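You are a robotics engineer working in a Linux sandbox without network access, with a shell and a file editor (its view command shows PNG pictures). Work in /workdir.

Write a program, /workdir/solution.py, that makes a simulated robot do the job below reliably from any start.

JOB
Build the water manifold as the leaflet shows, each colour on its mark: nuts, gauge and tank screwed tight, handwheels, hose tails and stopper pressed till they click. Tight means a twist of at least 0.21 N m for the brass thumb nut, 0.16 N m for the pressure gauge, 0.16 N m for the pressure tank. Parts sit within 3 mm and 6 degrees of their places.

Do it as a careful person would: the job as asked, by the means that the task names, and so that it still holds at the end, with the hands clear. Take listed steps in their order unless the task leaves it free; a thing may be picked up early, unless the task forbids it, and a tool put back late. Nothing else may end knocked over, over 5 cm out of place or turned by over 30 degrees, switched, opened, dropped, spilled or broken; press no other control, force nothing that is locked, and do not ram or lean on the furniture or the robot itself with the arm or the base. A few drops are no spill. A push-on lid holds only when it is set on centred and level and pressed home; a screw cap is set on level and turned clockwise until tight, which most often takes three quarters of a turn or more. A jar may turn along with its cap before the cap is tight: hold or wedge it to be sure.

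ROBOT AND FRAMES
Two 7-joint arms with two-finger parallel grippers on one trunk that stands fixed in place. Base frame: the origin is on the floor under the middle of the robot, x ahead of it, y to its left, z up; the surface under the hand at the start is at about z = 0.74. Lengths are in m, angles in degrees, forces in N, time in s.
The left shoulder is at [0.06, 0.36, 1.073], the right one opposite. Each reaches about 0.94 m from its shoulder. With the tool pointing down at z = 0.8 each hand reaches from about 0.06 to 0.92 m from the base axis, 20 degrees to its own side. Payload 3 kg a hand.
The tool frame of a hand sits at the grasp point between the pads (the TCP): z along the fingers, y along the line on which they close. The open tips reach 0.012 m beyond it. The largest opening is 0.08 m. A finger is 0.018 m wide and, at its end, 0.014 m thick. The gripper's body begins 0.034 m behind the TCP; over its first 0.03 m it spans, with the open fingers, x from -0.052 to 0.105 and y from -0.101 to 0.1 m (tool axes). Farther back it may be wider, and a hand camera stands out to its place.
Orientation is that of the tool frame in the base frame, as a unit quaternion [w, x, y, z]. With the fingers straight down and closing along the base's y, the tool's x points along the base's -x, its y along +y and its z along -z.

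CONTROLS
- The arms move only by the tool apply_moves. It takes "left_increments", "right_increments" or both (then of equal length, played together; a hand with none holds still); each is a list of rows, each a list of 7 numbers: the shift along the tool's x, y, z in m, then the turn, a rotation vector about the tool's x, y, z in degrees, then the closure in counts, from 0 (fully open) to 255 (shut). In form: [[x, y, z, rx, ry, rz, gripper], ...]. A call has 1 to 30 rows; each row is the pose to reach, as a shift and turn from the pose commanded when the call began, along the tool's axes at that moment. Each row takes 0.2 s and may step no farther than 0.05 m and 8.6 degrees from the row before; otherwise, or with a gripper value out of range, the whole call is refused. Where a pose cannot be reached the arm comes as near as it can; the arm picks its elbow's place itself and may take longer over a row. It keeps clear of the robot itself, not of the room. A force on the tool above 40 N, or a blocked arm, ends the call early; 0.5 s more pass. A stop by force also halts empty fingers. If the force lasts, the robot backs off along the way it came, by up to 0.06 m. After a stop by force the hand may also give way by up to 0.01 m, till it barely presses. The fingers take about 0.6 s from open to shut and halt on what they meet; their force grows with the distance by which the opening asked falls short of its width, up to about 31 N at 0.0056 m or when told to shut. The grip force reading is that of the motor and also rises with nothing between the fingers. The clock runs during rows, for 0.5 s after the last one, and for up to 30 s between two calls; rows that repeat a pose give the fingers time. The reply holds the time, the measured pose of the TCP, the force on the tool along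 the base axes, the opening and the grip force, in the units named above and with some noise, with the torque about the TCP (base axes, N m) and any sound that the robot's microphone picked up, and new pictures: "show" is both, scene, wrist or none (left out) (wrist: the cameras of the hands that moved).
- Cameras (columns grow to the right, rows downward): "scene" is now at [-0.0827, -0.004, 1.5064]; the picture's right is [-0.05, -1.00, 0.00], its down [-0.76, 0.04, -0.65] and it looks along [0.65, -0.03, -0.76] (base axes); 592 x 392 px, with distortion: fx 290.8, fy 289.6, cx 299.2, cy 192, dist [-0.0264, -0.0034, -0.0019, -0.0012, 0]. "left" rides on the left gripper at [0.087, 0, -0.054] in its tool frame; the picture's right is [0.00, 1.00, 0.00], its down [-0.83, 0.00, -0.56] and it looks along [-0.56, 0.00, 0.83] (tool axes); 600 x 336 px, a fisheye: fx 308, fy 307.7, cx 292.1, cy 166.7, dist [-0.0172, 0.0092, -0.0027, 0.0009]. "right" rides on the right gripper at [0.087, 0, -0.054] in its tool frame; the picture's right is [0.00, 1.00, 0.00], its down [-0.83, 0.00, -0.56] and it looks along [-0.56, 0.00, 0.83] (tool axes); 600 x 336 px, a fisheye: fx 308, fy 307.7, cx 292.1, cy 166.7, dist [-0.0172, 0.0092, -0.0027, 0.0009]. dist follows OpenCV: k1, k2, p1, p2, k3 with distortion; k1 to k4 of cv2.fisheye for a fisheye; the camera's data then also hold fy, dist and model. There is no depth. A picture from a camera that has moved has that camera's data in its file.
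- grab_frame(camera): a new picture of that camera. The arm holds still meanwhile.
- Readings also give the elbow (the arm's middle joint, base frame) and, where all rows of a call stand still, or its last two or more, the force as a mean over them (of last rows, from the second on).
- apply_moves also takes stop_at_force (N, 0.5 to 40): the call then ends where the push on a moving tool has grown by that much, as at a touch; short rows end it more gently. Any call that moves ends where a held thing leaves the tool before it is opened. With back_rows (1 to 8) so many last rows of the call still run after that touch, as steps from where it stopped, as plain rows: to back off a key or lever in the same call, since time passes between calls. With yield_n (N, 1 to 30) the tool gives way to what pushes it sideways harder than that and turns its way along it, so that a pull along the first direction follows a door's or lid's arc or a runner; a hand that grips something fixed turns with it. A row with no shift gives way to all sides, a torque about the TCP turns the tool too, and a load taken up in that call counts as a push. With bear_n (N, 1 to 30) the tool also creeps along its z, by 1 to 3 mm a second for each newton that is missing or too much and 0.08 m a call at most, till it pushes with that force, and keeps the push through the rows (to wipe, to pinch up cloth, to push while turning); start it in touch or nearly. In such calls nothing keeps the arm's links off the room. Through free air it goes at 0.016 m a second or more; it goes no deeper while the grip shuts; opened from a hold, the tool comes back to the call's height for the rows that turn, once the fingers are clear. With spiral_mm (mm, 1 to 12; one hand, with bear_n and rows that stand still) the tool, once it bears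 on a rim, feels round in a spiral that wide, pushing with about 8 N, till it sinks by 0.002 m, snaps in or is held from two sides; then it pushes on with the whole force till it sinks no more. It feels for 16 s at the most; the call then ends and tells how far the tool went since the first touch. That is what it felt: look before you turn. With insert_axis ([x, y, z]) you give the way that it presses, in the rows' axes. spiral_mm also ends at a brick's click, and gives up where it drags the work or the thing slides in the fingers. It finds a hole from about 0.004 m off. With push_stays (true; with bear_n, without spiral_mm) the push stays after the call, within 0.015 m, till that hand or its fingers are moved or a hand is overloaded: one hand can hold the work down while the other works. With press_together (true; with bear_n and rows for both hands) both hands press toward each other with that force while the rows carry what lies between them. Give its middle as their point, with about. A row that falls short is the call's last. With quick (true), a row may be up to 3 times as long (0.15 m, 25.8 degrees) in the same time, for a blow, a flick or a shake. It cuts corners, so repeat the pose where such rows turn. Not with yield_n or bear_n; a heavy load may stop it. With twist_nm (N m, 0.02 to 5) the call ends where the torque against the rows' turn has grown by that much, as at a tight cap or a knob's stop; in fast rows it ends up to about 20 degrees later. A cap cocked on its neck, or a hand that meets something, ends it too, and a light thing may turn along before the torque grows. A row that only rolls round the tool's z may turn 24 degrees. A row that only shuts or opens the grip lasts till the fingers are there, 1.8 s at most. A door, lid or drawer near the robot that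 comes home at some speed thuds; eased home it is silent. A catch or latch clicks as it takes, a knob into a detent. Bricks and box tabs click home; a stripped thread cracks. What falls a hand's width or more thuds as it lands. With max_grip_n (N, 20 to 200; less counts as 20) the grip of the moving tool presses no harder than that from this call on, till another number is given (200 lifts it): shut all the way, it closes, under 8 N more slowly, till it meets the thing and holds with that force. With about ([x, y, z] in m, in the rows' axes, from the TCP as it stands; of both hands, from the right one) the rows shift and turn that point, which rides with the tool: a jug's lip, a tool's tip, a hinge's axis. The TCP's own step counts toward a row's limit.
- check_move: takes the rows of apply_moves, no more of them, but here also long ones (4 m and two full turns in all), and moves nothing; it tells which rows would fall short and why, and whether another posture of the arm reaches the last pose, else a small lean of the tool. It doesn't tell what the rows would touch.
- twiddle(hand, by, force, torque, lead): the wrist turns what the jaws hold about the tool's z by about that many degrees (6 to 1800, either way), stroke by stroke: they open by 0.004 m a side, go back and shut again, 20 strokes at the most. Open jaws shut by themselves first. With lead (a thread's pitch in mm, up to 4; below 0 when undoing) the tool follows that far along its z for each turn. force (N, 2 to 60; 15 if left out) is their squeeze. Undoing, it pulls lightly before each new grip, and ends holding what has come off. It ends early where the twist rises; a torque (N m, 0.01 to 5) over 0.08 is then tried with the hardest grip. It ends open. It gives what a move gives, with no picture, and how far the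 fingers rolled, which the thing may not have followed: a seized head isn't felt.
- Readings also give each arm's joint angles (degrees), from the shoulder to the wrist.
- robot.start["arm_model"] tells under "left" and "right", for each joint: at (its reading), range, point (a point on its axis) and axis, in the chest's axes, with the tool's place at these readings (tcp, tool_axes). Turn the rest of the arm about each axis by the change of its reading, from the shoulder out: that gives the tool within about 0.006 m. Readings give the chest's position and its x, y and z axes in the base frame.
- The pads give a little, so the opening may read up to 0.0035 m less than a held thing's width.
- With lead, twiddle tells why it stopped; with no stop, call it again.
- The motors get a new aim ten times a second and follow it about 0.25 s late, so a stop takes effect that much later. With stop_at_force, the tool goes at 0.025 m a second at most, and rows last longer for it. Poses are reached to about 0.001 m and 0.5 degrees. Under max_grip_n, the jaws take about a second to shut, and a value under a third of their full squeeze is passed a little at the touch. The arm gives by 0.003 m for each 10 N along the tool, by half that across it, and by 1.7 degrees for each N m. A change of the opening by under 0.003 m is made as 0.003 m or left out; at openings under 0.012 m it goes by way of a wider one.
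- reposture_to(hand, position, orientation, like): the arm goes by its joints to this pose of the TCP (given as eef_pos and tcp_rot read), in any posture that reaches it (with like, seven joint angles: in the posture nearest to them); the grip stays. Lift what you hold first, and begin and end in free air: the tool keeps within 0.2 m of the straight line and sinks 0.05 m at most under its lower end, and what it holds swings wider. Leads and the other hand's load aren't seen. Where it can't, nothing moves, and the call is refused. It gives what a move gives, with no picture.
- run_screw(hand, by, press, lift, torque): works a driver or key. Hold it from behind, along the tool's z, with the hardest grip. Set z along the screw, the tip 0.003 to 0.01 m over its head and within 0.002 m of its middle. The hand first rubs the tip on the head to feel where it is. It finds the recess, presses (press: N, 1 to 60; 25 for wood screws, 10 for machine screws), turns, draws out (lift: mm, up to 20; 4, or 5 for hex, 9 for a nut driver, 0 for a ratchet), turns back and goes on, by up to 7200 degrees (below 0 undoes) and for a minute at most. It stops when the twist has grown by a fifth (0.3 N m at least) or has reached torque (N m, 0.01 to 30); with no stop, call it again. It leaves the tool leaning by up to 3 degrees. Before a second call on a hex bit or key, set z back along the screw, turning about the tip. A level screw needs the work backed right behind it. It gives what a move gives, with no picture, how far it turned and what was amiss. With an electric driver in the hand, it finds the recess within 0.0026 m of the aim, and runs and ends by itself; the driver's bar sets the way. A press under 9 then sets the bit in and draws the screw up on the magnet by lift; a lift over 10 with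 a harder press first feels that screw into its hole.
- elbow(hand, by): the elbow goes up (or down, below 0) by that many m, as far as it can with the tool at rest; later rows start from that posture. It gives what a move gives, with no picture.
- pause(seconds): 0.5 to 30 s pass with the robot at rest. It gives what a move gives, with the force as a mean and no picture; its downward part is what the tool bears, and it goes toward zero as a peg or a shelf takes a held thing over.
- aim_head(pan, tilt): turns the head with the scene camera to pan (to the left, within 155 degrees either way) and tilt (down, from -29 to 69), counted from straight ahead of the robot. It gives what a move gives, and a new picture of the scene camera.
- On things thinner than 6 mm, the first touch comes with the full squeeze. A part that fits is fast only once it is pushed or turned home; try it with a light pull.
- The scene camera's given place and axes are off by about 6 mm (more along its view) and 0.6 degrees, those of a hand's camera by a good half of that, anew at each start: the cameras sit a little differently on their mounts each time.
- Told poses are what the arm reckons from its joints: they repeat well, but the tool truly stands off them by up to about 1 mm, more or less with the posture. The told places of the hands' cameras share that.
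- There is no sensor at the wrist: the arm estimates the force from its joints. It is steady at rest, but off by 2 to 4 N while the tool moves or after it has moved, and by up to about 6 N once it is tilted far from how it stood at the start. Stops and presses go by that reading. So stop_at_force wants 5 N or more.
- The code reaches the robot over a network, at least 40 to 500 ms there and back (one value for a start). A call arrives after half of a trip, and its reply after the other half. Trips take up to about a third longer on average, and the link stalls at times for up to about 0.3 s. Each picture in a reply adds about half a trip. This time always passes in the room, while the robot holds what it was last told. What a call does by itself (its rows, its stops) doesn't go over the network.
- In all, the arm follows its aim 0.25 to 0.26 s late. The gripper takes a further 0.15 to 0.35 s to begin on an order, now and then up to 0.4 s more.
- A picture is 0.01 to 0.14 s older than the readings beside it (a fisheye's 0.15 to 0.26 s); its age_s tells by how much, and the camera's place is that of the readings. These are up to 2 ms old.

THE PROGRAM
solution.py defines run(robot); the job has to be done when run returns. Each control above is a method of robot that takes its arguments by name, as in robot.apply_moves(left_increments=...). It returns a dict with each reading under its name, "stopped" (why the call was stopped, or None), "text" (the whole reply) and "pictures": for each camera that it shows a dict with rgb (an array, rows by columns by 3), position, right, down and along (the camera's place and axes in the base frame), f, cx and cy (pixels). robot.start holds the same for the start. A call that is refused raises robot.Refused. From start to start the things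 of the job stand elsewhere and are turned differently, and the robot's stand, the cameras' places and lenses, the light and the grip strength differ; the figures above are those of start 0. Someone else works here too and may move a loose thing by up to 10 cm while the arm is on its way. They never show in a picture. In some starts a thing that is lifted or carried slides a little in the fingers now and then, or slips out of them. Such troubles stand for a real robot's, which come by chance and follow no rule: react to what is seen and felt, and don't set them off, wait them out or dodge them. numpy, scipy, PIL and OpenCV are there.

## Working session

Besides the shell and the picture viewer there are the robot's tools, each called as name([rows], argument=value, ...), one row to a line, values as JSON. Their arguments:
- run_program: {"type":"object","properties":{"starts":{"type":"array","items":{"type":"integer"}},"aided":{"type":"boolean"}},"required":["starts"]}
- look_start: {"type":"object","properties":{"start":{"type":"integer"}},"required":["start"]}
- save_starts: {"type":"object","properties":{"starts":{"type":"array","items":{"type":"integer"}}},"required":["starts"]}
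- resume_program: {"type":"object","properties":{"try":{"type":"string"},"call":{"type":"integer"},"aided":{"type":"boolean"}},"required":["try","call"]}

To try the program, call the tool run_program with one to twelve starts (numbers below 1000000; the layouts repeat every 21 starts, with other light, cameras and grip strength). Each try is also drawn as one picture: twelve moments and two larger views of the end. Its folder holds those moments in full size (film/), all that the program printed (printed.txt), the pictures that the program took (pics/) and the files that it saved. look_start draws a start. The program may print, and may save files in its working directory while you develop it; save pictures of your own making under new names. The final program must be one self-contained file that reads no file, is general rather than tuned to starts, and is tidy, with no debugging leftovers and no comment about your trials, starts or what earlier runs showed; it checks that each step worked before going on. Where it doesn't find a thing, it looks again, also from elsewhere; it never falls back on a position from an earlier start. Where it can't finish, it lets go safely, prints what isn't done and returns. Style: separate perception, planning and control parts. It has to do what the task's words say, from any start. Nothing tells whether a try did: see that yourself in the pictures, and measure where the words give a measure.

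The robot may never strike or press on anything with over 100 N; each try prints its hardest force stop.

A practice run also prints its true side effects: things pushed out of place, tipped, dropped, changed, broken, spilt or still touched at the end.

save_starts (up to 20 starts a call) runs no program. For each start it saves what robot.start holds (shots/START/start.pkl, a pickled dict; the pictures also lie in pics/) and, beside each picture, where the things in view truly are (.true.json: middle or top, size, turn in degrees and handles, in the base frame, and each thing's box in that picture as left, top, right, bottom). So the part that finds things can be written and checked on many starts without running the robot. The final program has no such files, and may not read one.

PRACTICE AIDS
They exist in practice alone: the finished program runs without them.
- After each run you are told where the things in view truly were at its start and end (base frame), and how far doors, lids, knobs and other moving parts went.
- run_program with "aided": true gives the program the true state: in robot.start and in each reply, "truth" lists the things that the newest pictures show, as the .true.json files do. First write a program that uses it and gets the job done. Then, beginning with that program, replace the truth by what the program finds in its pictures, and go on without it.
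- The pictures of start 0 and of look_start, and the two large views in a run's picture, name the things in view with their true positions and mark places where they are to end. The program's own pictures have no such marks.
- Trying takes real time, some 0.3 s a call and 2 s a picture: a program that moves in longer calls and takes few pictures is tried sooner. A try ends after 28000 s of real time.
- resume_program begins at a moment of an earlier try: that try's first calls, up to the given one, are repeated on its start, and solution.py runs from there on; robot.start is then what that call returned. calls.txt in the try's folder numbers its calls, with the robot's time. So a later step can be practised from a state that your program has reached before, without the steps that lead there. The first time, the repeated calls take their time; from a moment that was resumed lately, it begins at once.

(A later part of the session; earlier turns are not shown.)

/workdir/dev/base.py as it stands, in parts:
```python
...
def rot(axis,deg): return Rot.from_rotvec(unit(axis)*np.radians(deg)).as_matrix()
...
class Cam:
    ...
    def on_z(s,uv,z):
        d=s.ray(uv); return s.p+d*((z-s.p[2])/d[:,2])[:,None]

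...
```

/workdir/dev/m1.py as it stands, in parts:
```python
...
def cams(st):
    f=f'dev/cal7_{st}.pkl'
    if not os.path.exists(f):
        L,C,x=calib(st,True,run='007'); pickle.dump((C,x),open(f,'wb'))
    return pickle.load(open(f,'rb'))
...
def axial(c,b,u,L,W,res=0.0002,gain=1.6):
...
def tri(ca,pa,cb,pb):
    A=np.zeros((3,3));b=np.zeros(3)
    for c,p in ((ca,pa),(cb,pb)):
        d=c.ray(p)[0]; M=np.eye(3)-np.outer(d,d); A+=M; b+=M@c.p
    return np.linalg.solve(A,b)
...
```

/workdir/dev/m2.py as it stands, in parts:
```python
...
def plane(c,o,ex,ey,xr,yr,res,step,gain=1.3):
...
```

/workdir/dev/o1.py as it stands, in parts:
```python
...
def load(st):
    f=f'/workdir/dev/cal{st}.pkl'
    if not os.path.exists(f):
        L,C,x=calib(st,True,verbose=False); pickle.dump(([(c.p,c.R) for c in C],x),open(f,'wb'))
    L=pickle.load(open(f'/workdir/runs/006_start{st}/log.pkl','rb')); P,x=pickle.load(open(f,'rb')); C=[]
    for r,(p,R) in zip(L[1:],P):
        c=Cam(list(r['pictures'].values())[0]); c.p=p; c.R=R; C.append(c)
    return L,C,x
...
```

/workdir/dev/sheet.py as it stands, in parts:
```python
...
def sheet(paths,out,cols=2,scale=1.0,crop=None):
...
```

View /workdir/start0/pics/000_scene.png

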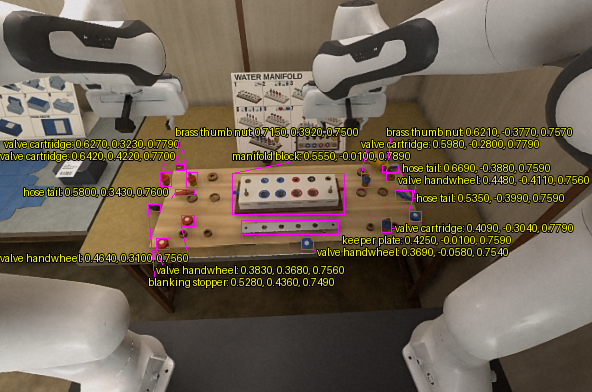

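```bash
cd /workdir && cat dev/m1.py dev/m2.py sheet.py && ls runs/005_start0 runs/005_start0/pics runs/003_start0/pics runs/002_start1/pics v && python3 -c "
import json
print(json.dumps(json.load(open('shots/0/pics/'+[f for f in __import__('os').listdir('shots/0/pics') if f.endswith('true.json')][0])))[:3000])"
```

```text
import sys; sys.path.insert(0,'/workdir/dev')
from ba2 import *
from sheet import sheet
import os
D={}
def cams(st):
    f=f'dev/cal7_{st}.pkl'
    if not os.path.exists(f):
        L,C,x=calib(st,True,run='007'); pickle.dump((C,x),open(f,'wb'))
    return pickle.load(open(f,'rb'))
def px(u,v,tile): # sheet px -> picture px
    u=(u-tile[0]*312)/1.25; v=(v-tile[1]*312)/1.25
    return (292-125+249-u,167-125+249-v)
def axial(c,b,u,L,W,res=0.0002,gain=1.6):
    u=unit(u); w=unit(np.cross(u,b+u*L/2-c.p))
    zs=np.arange(-0.005,L,res); rs=np.arange(-W,W,res); Z,R=np.meshgrid(zs,rs)
    uv=c.project(b+Z.reshape(-1,1)*u+R.reshape(-1,1)*w).astype(np.float32).reshape(Z.shape+(2,))
    im=np.clip(cv2.remap(c.rgb,uv[...,0],uv[...,1],cv2.INTER_CUBIC)[:,:,::-1]*gain,0,255).astype(np.uint8).copy()
    for z in np.arange(0,L-0.001,0.005):
        k=int(round((z+0.005)/res)); im[::5,k]=255
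        if round(z*1000)%10==0: cv2.putText(im,str(round(z*1000)),(k+1,10),0,0.35,(255,255,255))
    for r in np.arange(-0.05,0.05,0.005):
        k=int(round((r+W)/res))
        if 0<=k<im.shape[0]: im[k,::5]=255
    return im
def tri(ca,pa,cb,pb):
    A=np.zeros((3,3));b=np.zeros(3)
    for c,p in ((ca,pa),(cb,pb)):
        d=c.ray(p)[0]; M=np.eye(3)-np.outer(d,d); A+=M; b+=M@c.p
    return np.linalg.solve(A,b)
if __name__=='__main__':
    C13,_=cams(13); C10,_=cams(10); C15,_=cams(15)
    ims=[]
    def lying(c,tile,p0,z0,p1,z1,L,W,res=0.0002):
        b=c.on_z([px(*p0,tile)],z0)[0]; t=c.on_z([px(*p1,tile)],z1)[0]; print(b.round(4),t.round(4),np.linalg.norm(t-b).round(4)); ims.append(axial(c,b,t-b,L,W,res))
    lying(C13[13],(5,0),(1626,114),0.7595,(1789,219),0.7595,0.07,0.02,0.00014)
    lying(C10[10],(4,1),(1500,480),0.7512,(1313,437),0.7607,0.07,0.02,0.00014)
    lying(C10[11],(5,1),(1731,514),0.7548,(1696,402),0.762,0.05,0.02,0.00014)
    t0=tri(C13[4],px(196,31,(0,0)),C13[5],px(387,70,(1,0))); t1=tri(C13[4],px(164,281,(0,0)),C13[5],px(585,214,(1,0))); print(t0,t1,np.linalg.norm(t1-t0))
    ims.append(axial(C13[4],t0,t1-t0,0.125,0.034,0.00024))
    g=tri(C15[12],px(427,1120,(1,3)),C15[11],px(192,1066,(0,3))); print('gauge',g)
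    ims.append(axial(C15[10],np.r_[g[:2],0.749],[0,0,1],0.07,0.025,0.00017,2))
    n=C13[12].on_z([px(1395,164,(4,0))],0.765)[0]; print(n)
    n=C10[14].on_z([px(780,745,(2,2))],0.765)[0]; print(n)
    ims.append(axial(C10[14],np.r_[n[:2],0.749],[0,0,1],0.03,0.02,0.00014,2))
    sheet(ims,'v/a.png',3,1.0)
import sys; sys.path.insert(0,'/workdir/dev')
from m1 import *
import json
def plane(c,o,ex,ey,xr,yr,res,step,gain=1.3):
    xs=np.arange(xr[0],xr[1],res); ys=np.arange(yr[0],yr[1],res); X,Y=np.meshgrid(xs,ys)
    uv=c.project(np.array(o)+X.reshape(-1,1)*np.array(ex)+Y.reshape(-1,1)*np.array(ey)).astype(np.float32).reshape(X.shape+(2,))
    im=np.clip(cv2.remap(c.rgb,uv[...,0],uv[...,1],cv2.INTER_CUBIC)[:,:,::-1]*float(gain),0,255).astype(np.uint8).copy()
    for k,v in enumerate(xs):
        if abs(v/step-round(v/step))<res/step/2:
            im[::4,k]=(0,255,0)
            if round(v/step)%2==0: cv2.putText(im,str(round(v*1000)),(k+1,10),0,0.35,(0,255,255))
    for k,v in enumerate(ys):
        if abs(v/step-round(v/step))<res/step/2:
            im[k,::4]=(0,255,0)
            if round(v/step)%2==0: cv2.putText(im,str(round(v*1000)),(0,k-1),0,0.35,(0,255,255))
    return im
def pic(f):
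    d=json.load(open(f+'.json')); d['rgb']=cv2.imread(f+'.png')[:,:,::-1].copy(); return Cam(d)
if __name__=='__main__':
    b='runs/004_start0/pics/'
    o=[0.45,0.17,1.15]
    ims=[plane(pic(b+'007_right'),o,[-1,0,0],[0,0,-1],(-0.07,0.13),(-0.11,0.025),0.00036,0.01),
         plane(pic(b+'022_right'),o,[1,0,0],[0,0,-1],(-0.09,0.11),(-0.11,0.025),0.00036,0.01),
         plane(pic(b+'019_right'),o,[1,0,0],[0,0,-1],(-0.05,0.05),(-0.05,0.0175),0.00018,0.005)]
    sheet(ims,'v/a.png',3,1.0)
import sys,cv2,numpy as np
def sheet(paths,out,cols=2,scale=1.0,crop=None):
    ims=[]
    for p in paths:
        im=cv2.imread(p) if isinstance(p,str) else p
        if crop: im=im[crop[1]:crop[3],crop[0]:crop[2]]
        im=cv2.resize(im,None,fx=scale,fy=scale,interpolation=cv2.INTER_CUBIC)
        ims.append(im)
    h=max(i.shape[0] for i in ims); w=max(i.shape[1] for i in ims)
    rows=(len(ims)+cols-1)//cols
    S=np.zeros((rows*h,cols*w,3),np.uint8)
    for k,i in enumerate(ims):
        S[k//cols*h:k//cols*h+i.shape[0],k%cols*w:k%cols*w+i.shape[1]]=i
    cv2.imwrite(out,S)
if __name__=='__main__':
    out=sys.argv[1]; cols=int(sys.argv[2]); sc=float(sys.argv[3])
    crop=None; a=sys.argv[4:]
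    if a[0].count(',')==3: crop=list(map(int,a[0].split(','))); a=a[1:]
    sheet(a,out,cols,sc,crop)
runs/002_start1/pics:
000_left.json
000_left.png
000_right.json
000_right.png
000_scene.json
000_scene.png

runs/003_start0/pics:
000_left.json
000_left.png
000_right.json
000_right.png
000_scene.json
000_scene.png
003_right.json
003_right.png
006_right.json
006_right.png
008_right.json
008_right.png
010_right.json
010_right.png
013_right.json
013_right.png
015_right.json
015_right.png
017_right.json
017_right.png
020_right.json
020_right.png
022_right.json
022_right.png
024_right.json
024_right.png
028_right.json
028_right.png
030_right.json
030_right.png
032_right.json
032_right.png
035_right.json
035_right.png
037_right.json
037_right.png
039_right.json
039_right.png
042_right.json
042_right.png
044_right.json
044_right.png
046_right.json
046_right.png
049_right.json
049_right.png
053_left.json
053_left.png
055_left.json
055_left.png
057_left.json
057_left.png
059_left.json
059_left.png
062_left.json
062_left.png

runs/005_start0:
calls.txt
film
film.png
log.pkl
pics
printed.txt
solution.py

runs/005_start0/pics:
000_left.json
000_left.png
000_right.json
000_right.png
000_scene.json
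000_scene.png
003_right.json
003_right.png
006_right.json
006_right.png
009_right.json
009_right.png
011_right.json
011_right.png
014_right.json
014_right.png
016_right.json
016_right.png
019_right.json
019_right.png
021_right.json
021_right.png
025_left.json
025_left.png
028_left.json
028_left.png
030_left.json
030_left.png
033_left.json
033_left.png
035_left.json
035_left.png
038_left.json
038_left.png
040_left.json
040_left.png
043_left.json
043_left.png

v:
a.png
{"time_s": 0.0, "things": [{"name": "manifold block", "centre": [0.555, -0.01, 0.789], "size": [0.368, 0.14, 0.08], "yaw": -90.0, "tilt": 0, "foot_top_z": [0.749, 0.829], "box": [232, 173, 344, 214]}, {"name": "valve cartridge", "centre": [0.598, -0.28, 0.779], "size": [0.03, 0.03, 0.061], "yaw": 15.0, "tilt": 0, "foot_top_z": [0.749, 0.81], "box": [361, 173, 371, 187]}, {"name": "valve cartridge", "centre": [0.409, -0.304, 0.779], "size": [0.03, 0.03, 0.061], "yaw": -122.0, "tilt": 0, "foot_top_z": [0.749, 0.81], "box": [381, 217, 391, 232]}, {"name": "valve cartridge", "centre": [0.642, 0.422, 0.77], "size": [0.03, 0.03, 0.061], "yaw": 54.0, "tilt": 0, "foot_top_z": [0.74, 0.801], "box": [160, 172, 171, 186]}, {"name": "valve cartridge", "centre": [0.627, 0.323, 0.779], "size": [0.03, 0.03, 0.061], "yaw": -98.0, "tilt": 0, "foot_top_z": [0.749, 0.81], "box": [186, 172, 197, 187]}, {"name": "keeper plate", "centre": [0.425, -0.01, 0.759], "size": [0.298, 0.032, 0.005], "yaw": -90.0, "tilt": 0, "foot_top_z": [0.757, 0.762], "box": [241, 220, 338, 234]}, {"name": "valve handwheel", "centre": [0.369, -0.058, 0.754], "size": [0.034, 0.034, 0.015], "yaw": -102.0, "tilt": 39, "foot_top_z": [0.735, 0.773], "box": [301, 237, 313, 249]}, {"name": "hose tail", "centre": [0.669, -0.388, 0.759], "size": [0.021, 0.021,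 0.062], "yaw": 22.0, "tilt": 89, "foot_top_z": [0.746, 0.773], "box": [382, 165, 398, 172]}, {"name": "valve handwheel", "centre": [0.448, -0.411, 0.756], "size": [0.034, 0.034, 0.015], "yaw": 99.0, "tilt": 0, "foot_top_z": [0.749, 0.764], "box": [409, 211, 421, 221]}, {"name": "hose tail", "centre": [0.535, -0.399, 0.759], "size": [0.021, 0.021, 0.062], "yaw": -41.0, "tilt": 90, "foot_top_z": [0.747, 0.772], "box": [395, 190, 412, 201]}, {"name": "valve handwheel", "centre": [0.464, 0.31, 0.756], "size": [0.034, 0.034, 0.015], "yaw": 65.0, "tilt": 0, "foot_top_z": [0.749, 0.764], "box": [181, 215, 194, 226]}, {"name": "hose tail", "centre": [0.58, 0.343, 0.76], "size": [0.021, 0.021, 0.062], "yaw": -170.0, "tilt": 90, "foot_top_z": [0.746, 0.773], "box": [175, 189, 194, 195]}, {"name": "valve handwheel", "centre": [0.383, 0.368, 0.756], "size": [0.034, 0.034, 0.015], "yaw": -165.0, "tilt": 0, "foot_top_z": [0.749, 0.764], "box": [156, 238, 169, 249]}, {"name": "blanking stopper", "centre": [0.528, 0.436, 0.749], "size": [0.021, 0.021, 0.038], "yaw": -6.0, "tilt": 79, "foot_top_z": [0.731, 0.767], "box": [148, 204, 160, 211]}, {"name": "brass thumb nut", "centre": [0.715, 0.392, 0.75], "size": [0.029, 0.029, 0.016], "yaw": 178.0, "tilt": 14, "foot_top_z": [0.738, 0.761], "box": [175, 164, 184, 170]}, {"name": "brass thumb nut", "centre": [0.621, -0.377, 0.757], "size": [0.029, 0.029, 0.016], "yaw": -169.0, "tilt": 0, "foot_top_z": [0.749, 0.765], "box": [386, 173, 395, 181]}]}
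```

```bash
cd /workdir && python3 sheet.py v/a.png 3 1.0 runs/005_start0/pics/0{03,06,09,11,14,16,19,21,25,28,30,33}_*.png
```

```text
(no output)
```

View /workdir/v/a.png

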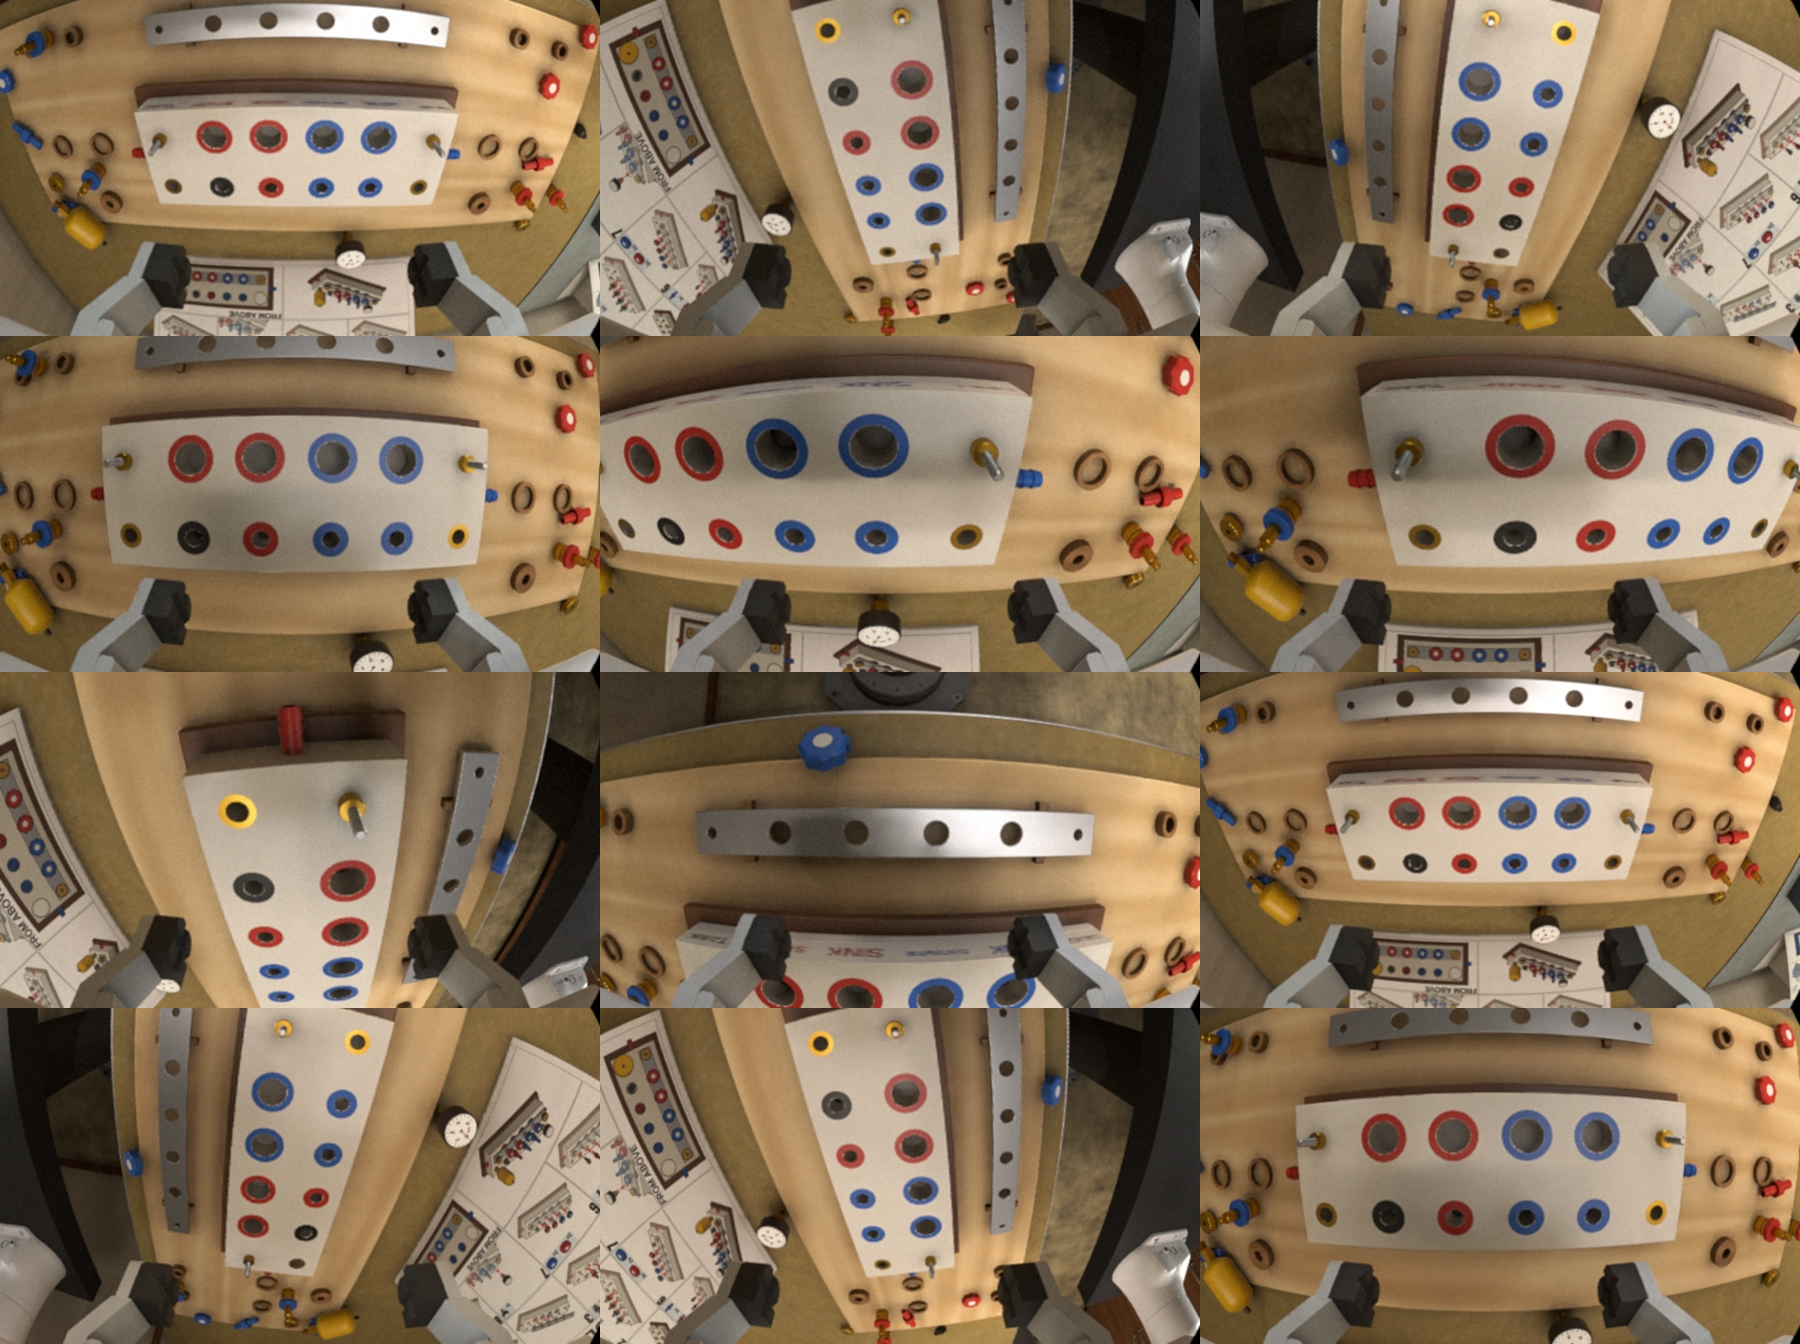

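```bash
cd /workdir && cat > dev/m3.py <<'E'
import sys; sys.path.insert(0,'/workdir/dev')
from o1 import *
from m2 import plane
from sheet import sheet
L,C,x=load(0)
Rb=rot([0,0,1],np.degrees(x[15])); o=x[12:15]
print(o,np.degrees(x[15]))
ims=[]
ims.append(plane(C[1],o,Rb[:,0],Rb[:,1],(0.06,0.2),(-0.08,0.08),0.00028,0.01,1.0))
ims.append(plane(C[10],o,Rb[:,0],Rb[:,1],(-0.2,-0.06),(-0.08,0.08),0.00028,0.01,1.0))
ims.append(plane(C[3],o,Rb[:,0],Rb[:,1],(0.06,0.2),(-0.08,0.08),0.00028,0.01,1.0))
t=[t for t in L[0]['truth'] if 'plate' in t['name']][0]
op=np.r_[t['centre'][:2],0.762]
ims.append(plane(C[4],op,Rb[:,0],Rb[:,1],(0.0,0.16),(-0.06,0.06),0.00028,0.01,1.0))
ims.append(plane(C[13],op,Rb[:,0],Rb[:,1],(-0.16,0.0),(-0.06,0.06),0.00028,0.01,1.0))
sheet(ims,'v/a.png',3,1.0)
E
python3 dev/m3.py
```

```text
[ 0.5559784  -0.00826908  0.79833496] -89.79508165133555
```

View /workdir/v/a.png

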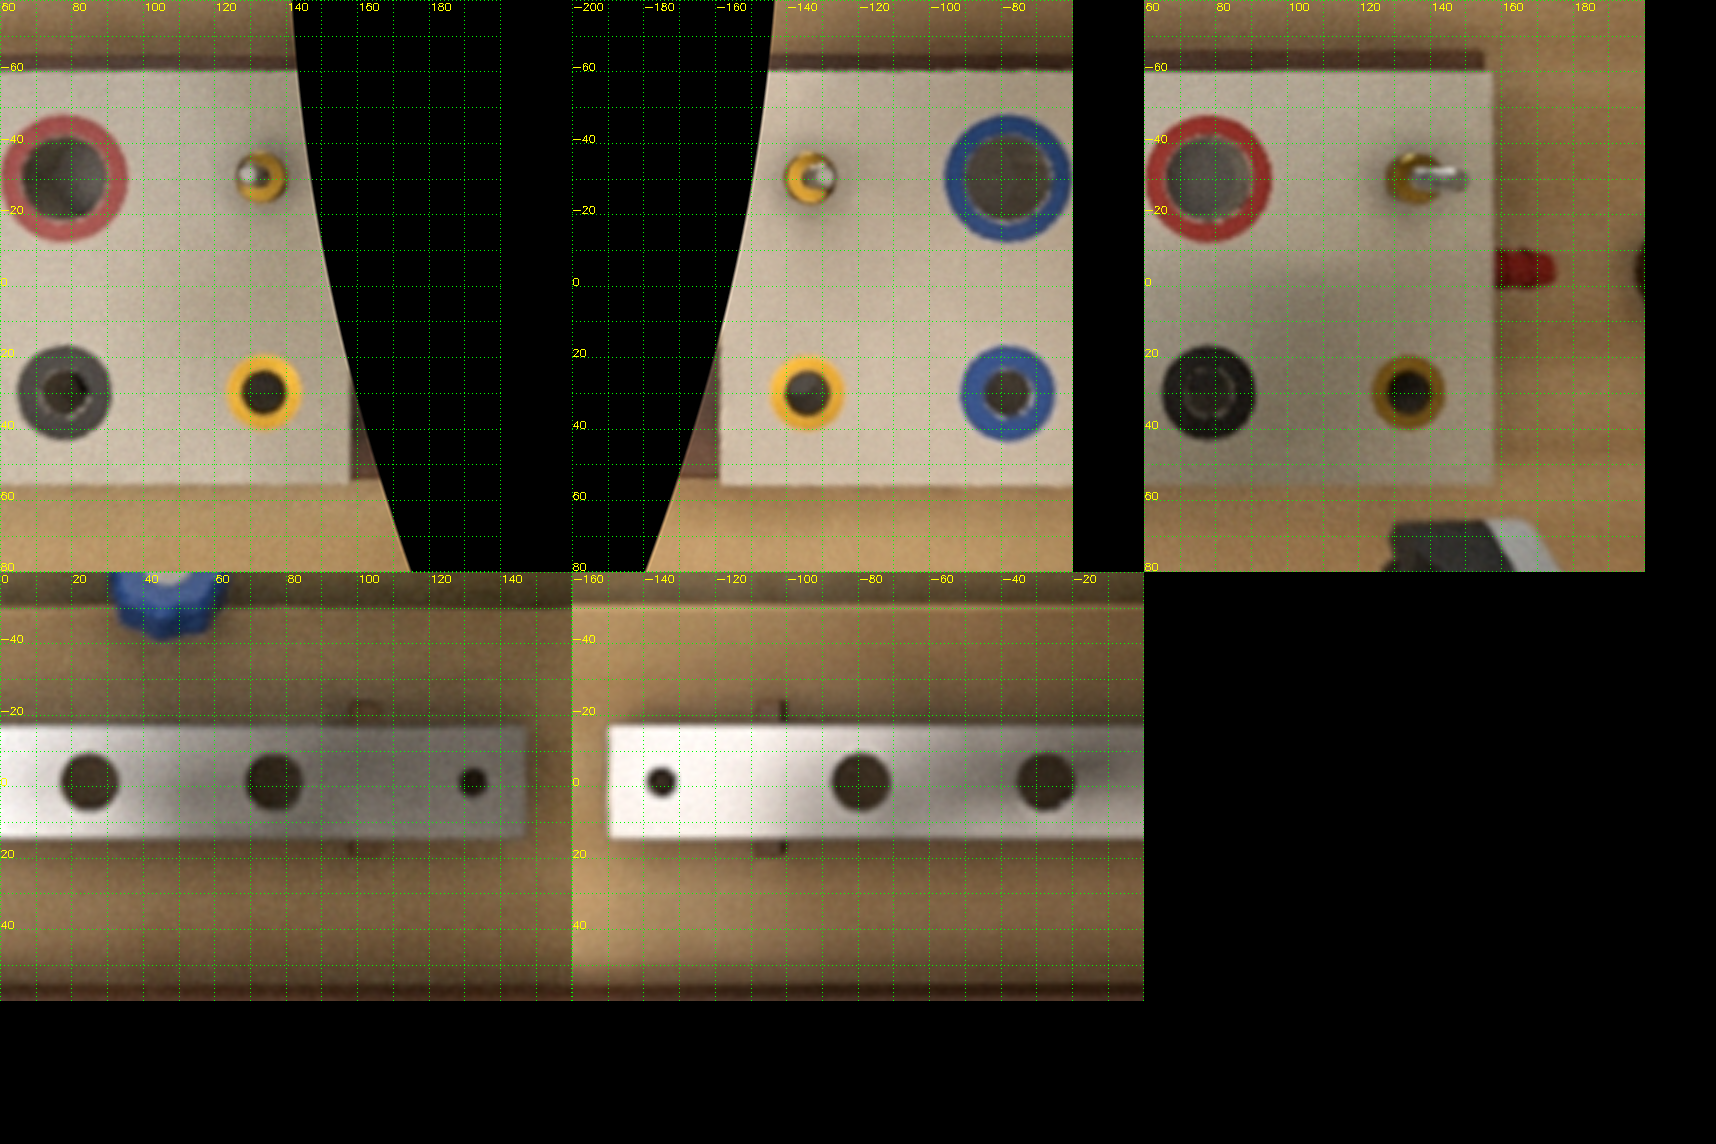

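```bash
cd /workdir
cat > dev/m3.py <<'E'
import sys; sys.path.insert(0,'/workdir/dev')
from o1 import *
from m2 import plane
from sheet import sheet
ims=[]
for st in (1,3):
    L,C,x=load(st)
    t=[t for t in L[0]['truth'] if 'plate' in t['name']][0]; print(t)
    Rb=rot([0,0,1],t['yaw'])
    op=np.r_[t['centre'][:2],0.749]
    ims.append(plane(C[6],op,Rb[:,0],Rb[:,1],(0.16,0.46),(-0.10,0.32),0.00068,0.02,1.0))
    ims.append(plane(C[15],op,Rb[:,0],Rb[:,1],(-0.46,-0.16),(-0.10,0.32),0.00068,0.02,1.0))
sheet(ims,'v/a.png',4,1.0)
E
python3 dev/m3.py
```

```text
{'name': 'keeper plate', 'centre': [0.448, 0.022, 0.759], 'size': [0.298, 0.032, 0.005], 'yaw': -90.0, 'tilt': 0, 'foot_top_z': [0.757, 0.762]}
{'name': 'keeper plate', 'centre': [0.325, 0.04, 0.759], 'size': [0.298, 0.032, 0.005], 'yaw': -90.0, 'tilt': 0, 'foot_top_z': [0.757, 0.762]}
```

View /workdir/v/a.png

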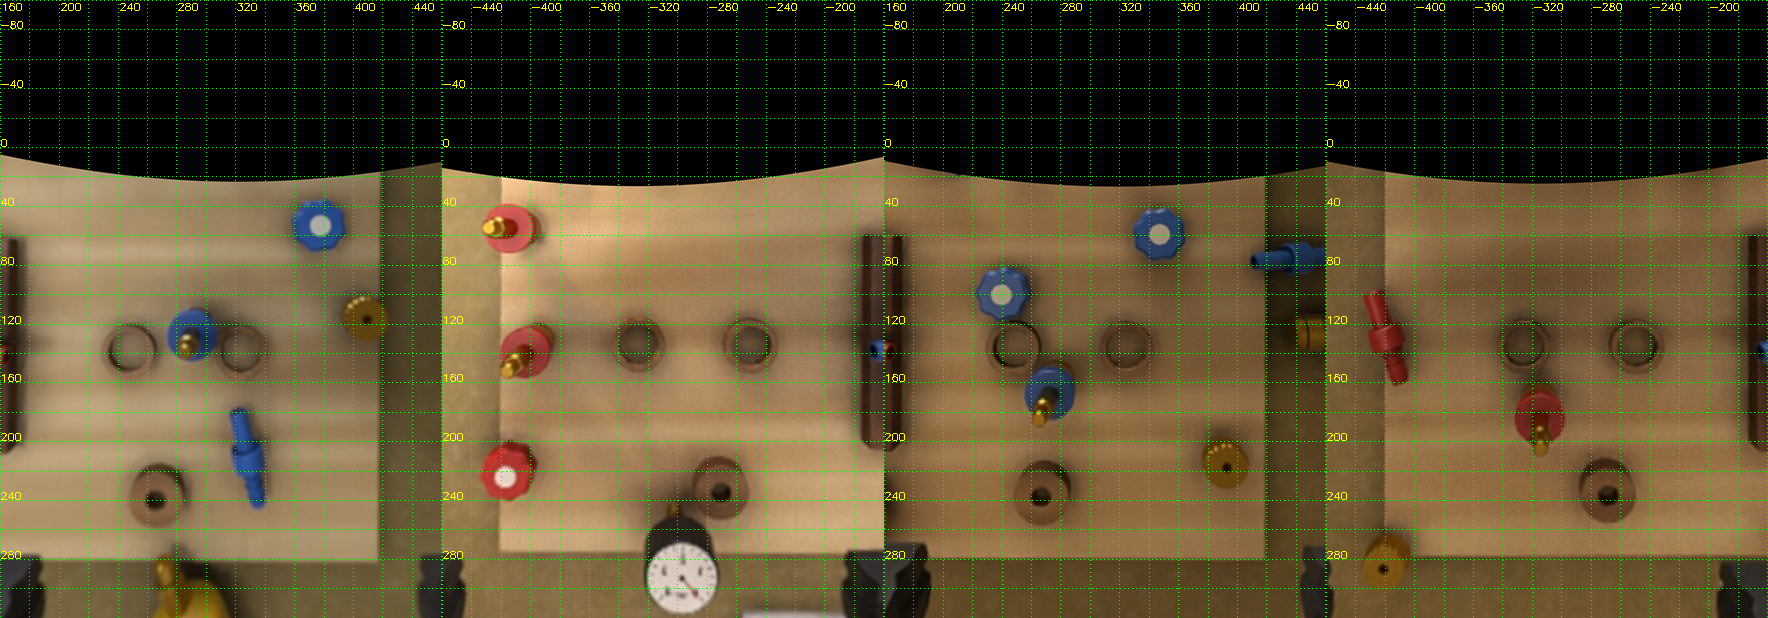

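```bash
cd /workdir && cat > dev/m3.py <<'E'
import sys; sys.path.insert(0,'/workdir/dev')
from o1 import *
from m2 import plane
from sheet import sheet
ims=[]
st=3
L,C,x=load(st)
t=[t for t in L[0]['truth'] if 'plate' in t['name']][0]
Rb=rot([0,0,1],t['yaw'])
for z in (0.749,0.761):
    op=np.r_[t['centre'][:2],z]
    for k in (5,4):
        ims.append(plane(C[k],op,Rb[:,0],Rb[:,1],(0.21,0.36),(-0.04,0.06),0.00034,0.01,1.2))
    for k in (6,8):
        ims.append(plane(C[k],op,Rb[:,0],Rb[:,1],(0.21,0.36),(0.1,0.26),0.00034,0.01,1.2))
sheet(ims,'v/a.png',4,1.0)
print([ (np.round(Rb.T@(C[k].p-op),3)) for k in (5,4,6,8)])
E
python3 dev/m3.py
```

```text
[array([ 0.321, -0.014,  0.267]), array([ 0.051, -0.044,  0.267]), array([0.32 , 0.057, 0.247]), array([0.08 , 0.141, 0.24 ])]
```

View /workdir/v/a.png

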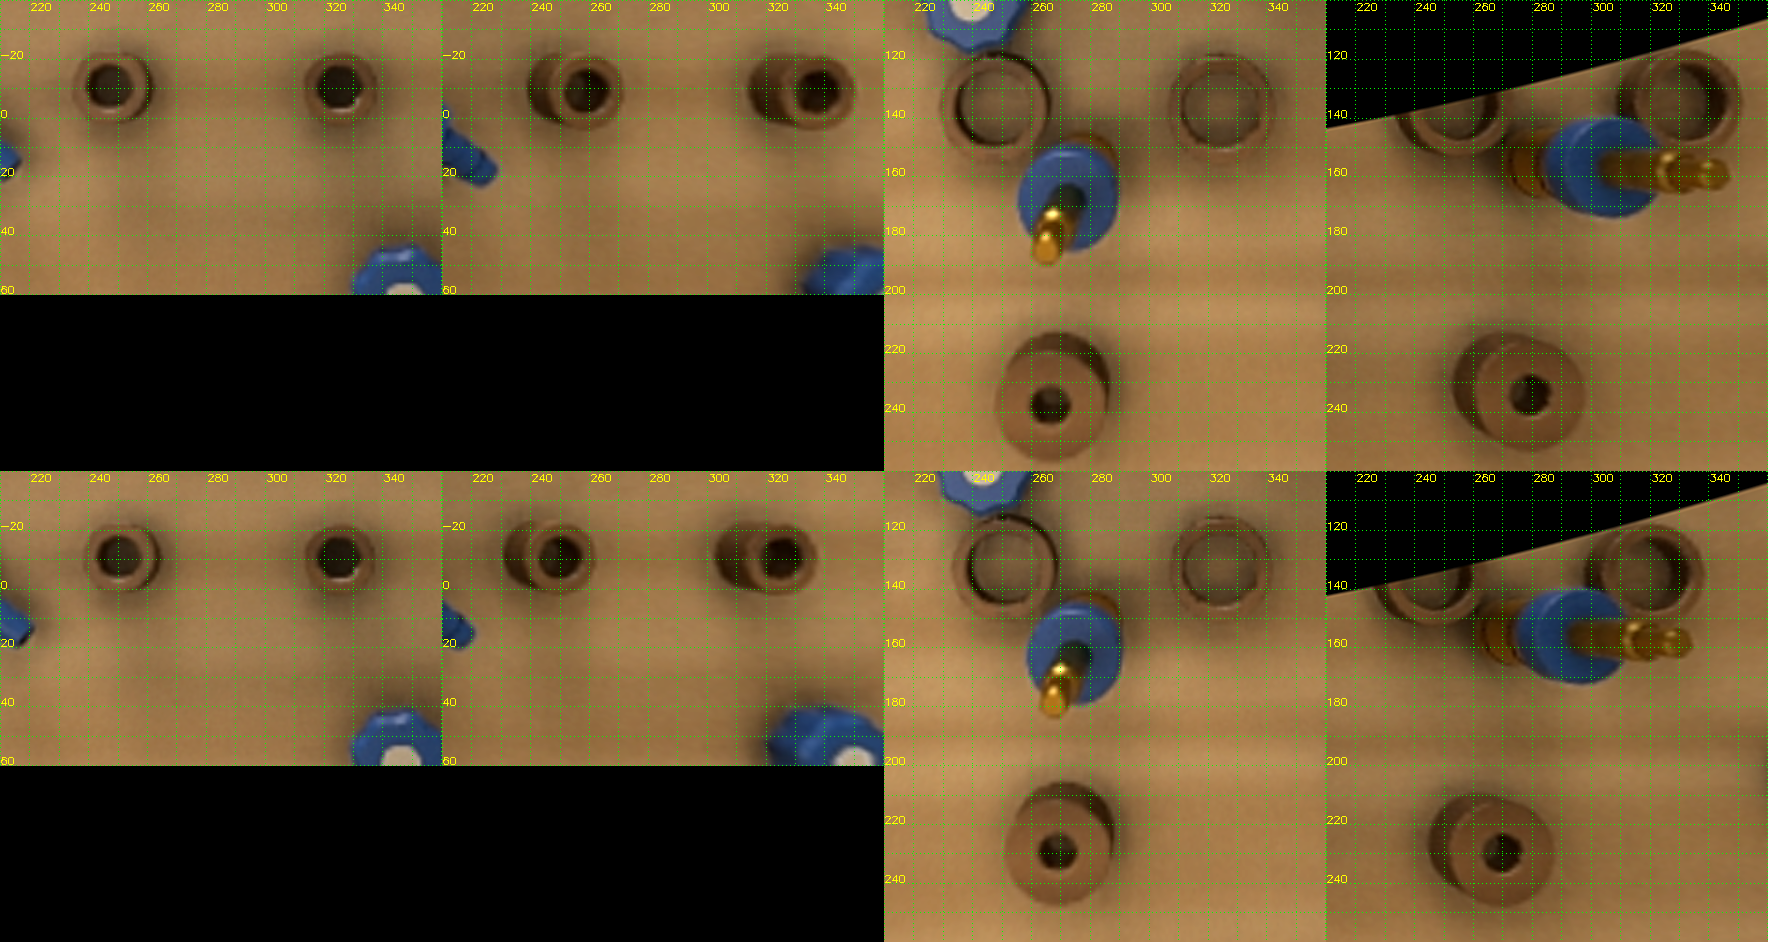

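```bash
cd /workdir
cat > dev/m3.py <<'E'
import sys; sys.path.insert(0,'/workdir/dev')
from o1 import *
from m1 import cams,axial,tri
from sheet import sheet
L,C,x=load(9)
ims=[c.rgb[:,:,::-1] for c in (C[7],C[8],C[16],C[17])]
C15,_=cams(15)
ims+=[c.rgb[:,:,::-1] for c in C15[10:13]]
C10,_=cams(10)
print(len(C15),len(C10))
sheet(ims,'v/a.png',3,1.0)
E
python3 dev/m3.py
```

```text
14 15
```

View /workdir/v/a.png

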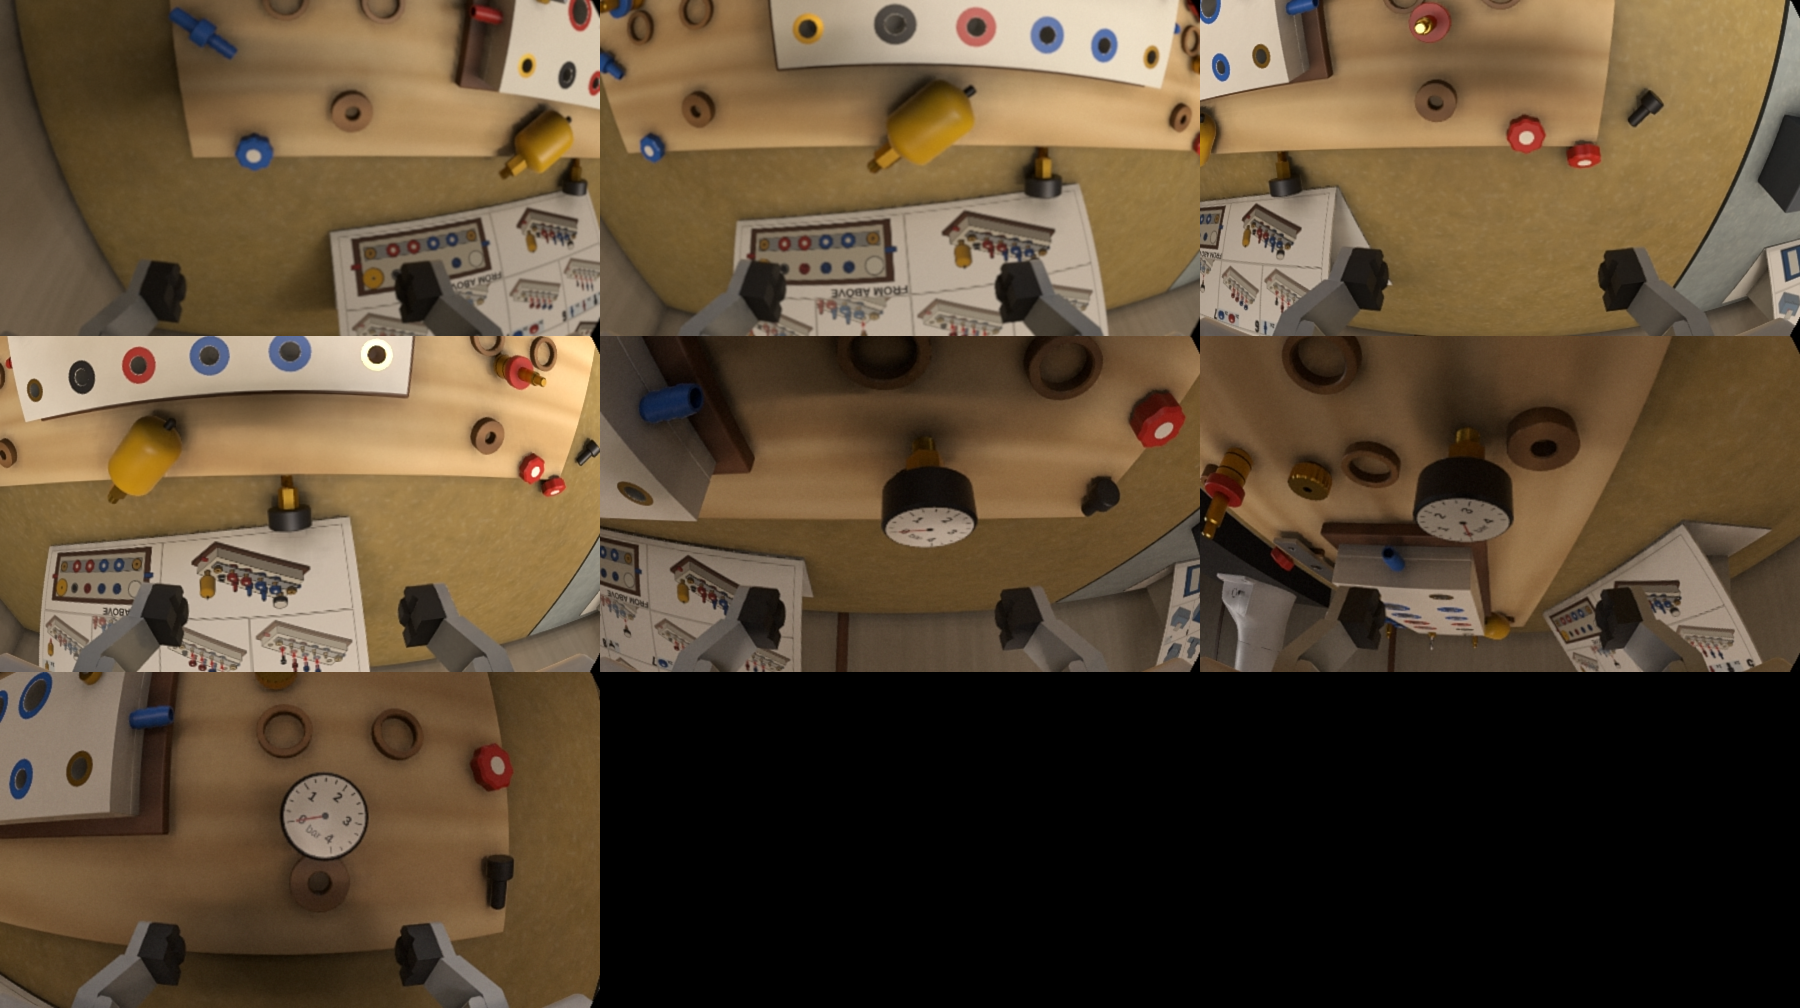

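```bash
cd /workdir && cat > dev/m3.py <<'E'
import sys; sys.path.insert(0,'/workdir/dev')
from o1 import *
from m1 import cams,axial,tri
from sheet import sheet
L,C,x=load(9)
b=tri(C[8],(441,147),C[17],(287,139)); t=tri(C[8],(443,196),C[17],(290,191)); print(b,t)
b=C[17].on_z([(287,139)],0.761)[0]; t=C[17].on_z([(290,191)],0.761)[0]; print(b,t,C[17].p)
ims=[axial(C[17],b,t-b,0.07,0.03,0.00014,1.0),axial(C[8],b,t-b,0.07,0.03,0.00014,1.2)]
C15,_=cams(15)
g=tri(C15[12],(324,144),C15[11],(264,185)); print(g, tri(C15[12],(324,144),C15[10],(330,192)))
ims.append(axial(C15[10],np.r_[g[:2],0.749],[0,0,1],0.07,0.03,0.00014,2))
sheet(ims,'v/a.png',3,1.0)
E
python3 dev/m3.py
```

```text
[ 0.7668737  -0.10105468  0.74149603] [ 0.80865061 -0.09824598  0.76968768]
[ 0.7552516 -0.1008297  0.761    ] [ 0.81386926 -0.09818177  0.761     ] [ 0.62316218 -0.09839648  0.99838232]
[0.56548073 0.11427932 0.79644361] [0.56552761 0.11467021 0.79692529]
```

View /workdir/v/a.png

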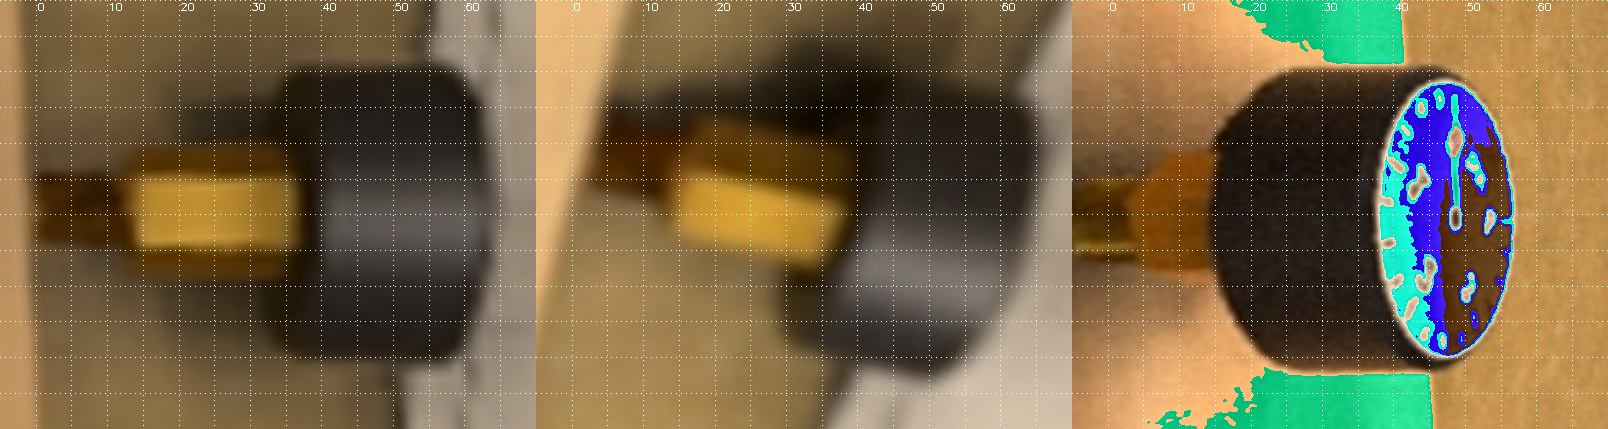

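```bash
cd /workdir && cat > dev/m3.py <<'E'
import sys; sys.path.insert(0,'/workdir/dev')
from o1 import *
from m1 import cams,axial,tri
from sheet import sheet
import json,glob
for s in range(20):
    T=json.load(open(glob.glob(f'shots/{s}/pics/*scene*true.json')[0]))['things']
    print(s,[(t['centre'],t['yaw']) for t in T if 'block' in t['name'] or 'plate' in t['name']])
C15,x=cams(15); print(x[12:16])
g=tri(C15[12],(324,144),C15[11],(264,185))
ims=[axial(C15[k],np.r_[g[:2],0.729],[0,0,1],0.085,0.03,0.00014,1.5) for k in (10,11)]
sheet(ims,'v/a.png',3,1.0)
E
python3 dev/m3.py
```

```text
0 [([0.555, -0.01, 0.789], -90.0), ([0.425, -0.01, 0.759], -90.0)]
1 [([0.578, 0.023, 0.789], -90.0), ([0.448, 0.022, 0.759], -90.0)]
2 [([0.552, -0.026, 0.789], 92.0), ([0.425, 0.005, 0.759], -92.0)]
3 [([0.455, 0.04, 0.789], -90.0), ([0.325, 0.04, 0.759], -90.0)]
4 [([0.605, -0.11, 0.789], -90.0), ([0.475, -0.11, 0.759], -90.0)]
5 [([0.515, 0.012, 0.789], -90.0), ([0.385, 0.012, 0.759], -90.0)]
6 [([0.624, -0.086, 0.789], 83.0), ([0.475, -0.11, 0.759], -90.0)]
7 [([0.605, -0.06, 0.789], -90.0), ([0.475, -0.06, 0.759], -90.0)]
8 [([0.455, -0.01, 0.789], -90.0), ([0.325, -0.01, 0.759], -90.0)]
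9 [([0.612, -0.177, 0.789], -89.0), ([0.482, -0.178, 0.759], -89.0)]
10 [([0.555, -0.06, 0.789], -90.0), ([0.425, -0.06, 0.759], -90.0)]
11 [([0.505, -0.11, 0.789], -90.0), ([0.375, -0.11, 0.759], -90.0)]
12 [([0.505, -0.01, 0.789], -90.0), ([0.375, -0.01, 0.759], -90.0)]
13 [([0.597, -0.152, 0.789], 80.0), ([0.425, -0.16, 0.759], -90.0)]
14 [([0.455, -0.01, 0.789], -90.0), ([0.325, -0.01, 0.759], -90.0)]
15 [([0.507, -0.154, 0.789], -89.0), ([0.377, -0.156, 0.759], -89.0)]
16 [([0.442, -0.024, 0.789], -90.0), ([0.312, -0.024, 0.759], -90.0)]
17 [([0.544, -0.023, 0.789], 93.0), ([0.425, -0.01, 0.759], -90.0)]
18 [([0.455, -0.11, 0.789], -90.0), ([0.325, -0.11, 0.759], -90.0)]
19 [([0.497, -0.087, 0.789], -90.0), ([0.367, -0.086, 0.759], -90.0)]
[ 0.50817659 -0.15521468  0.79761114 -1.55550399]
```

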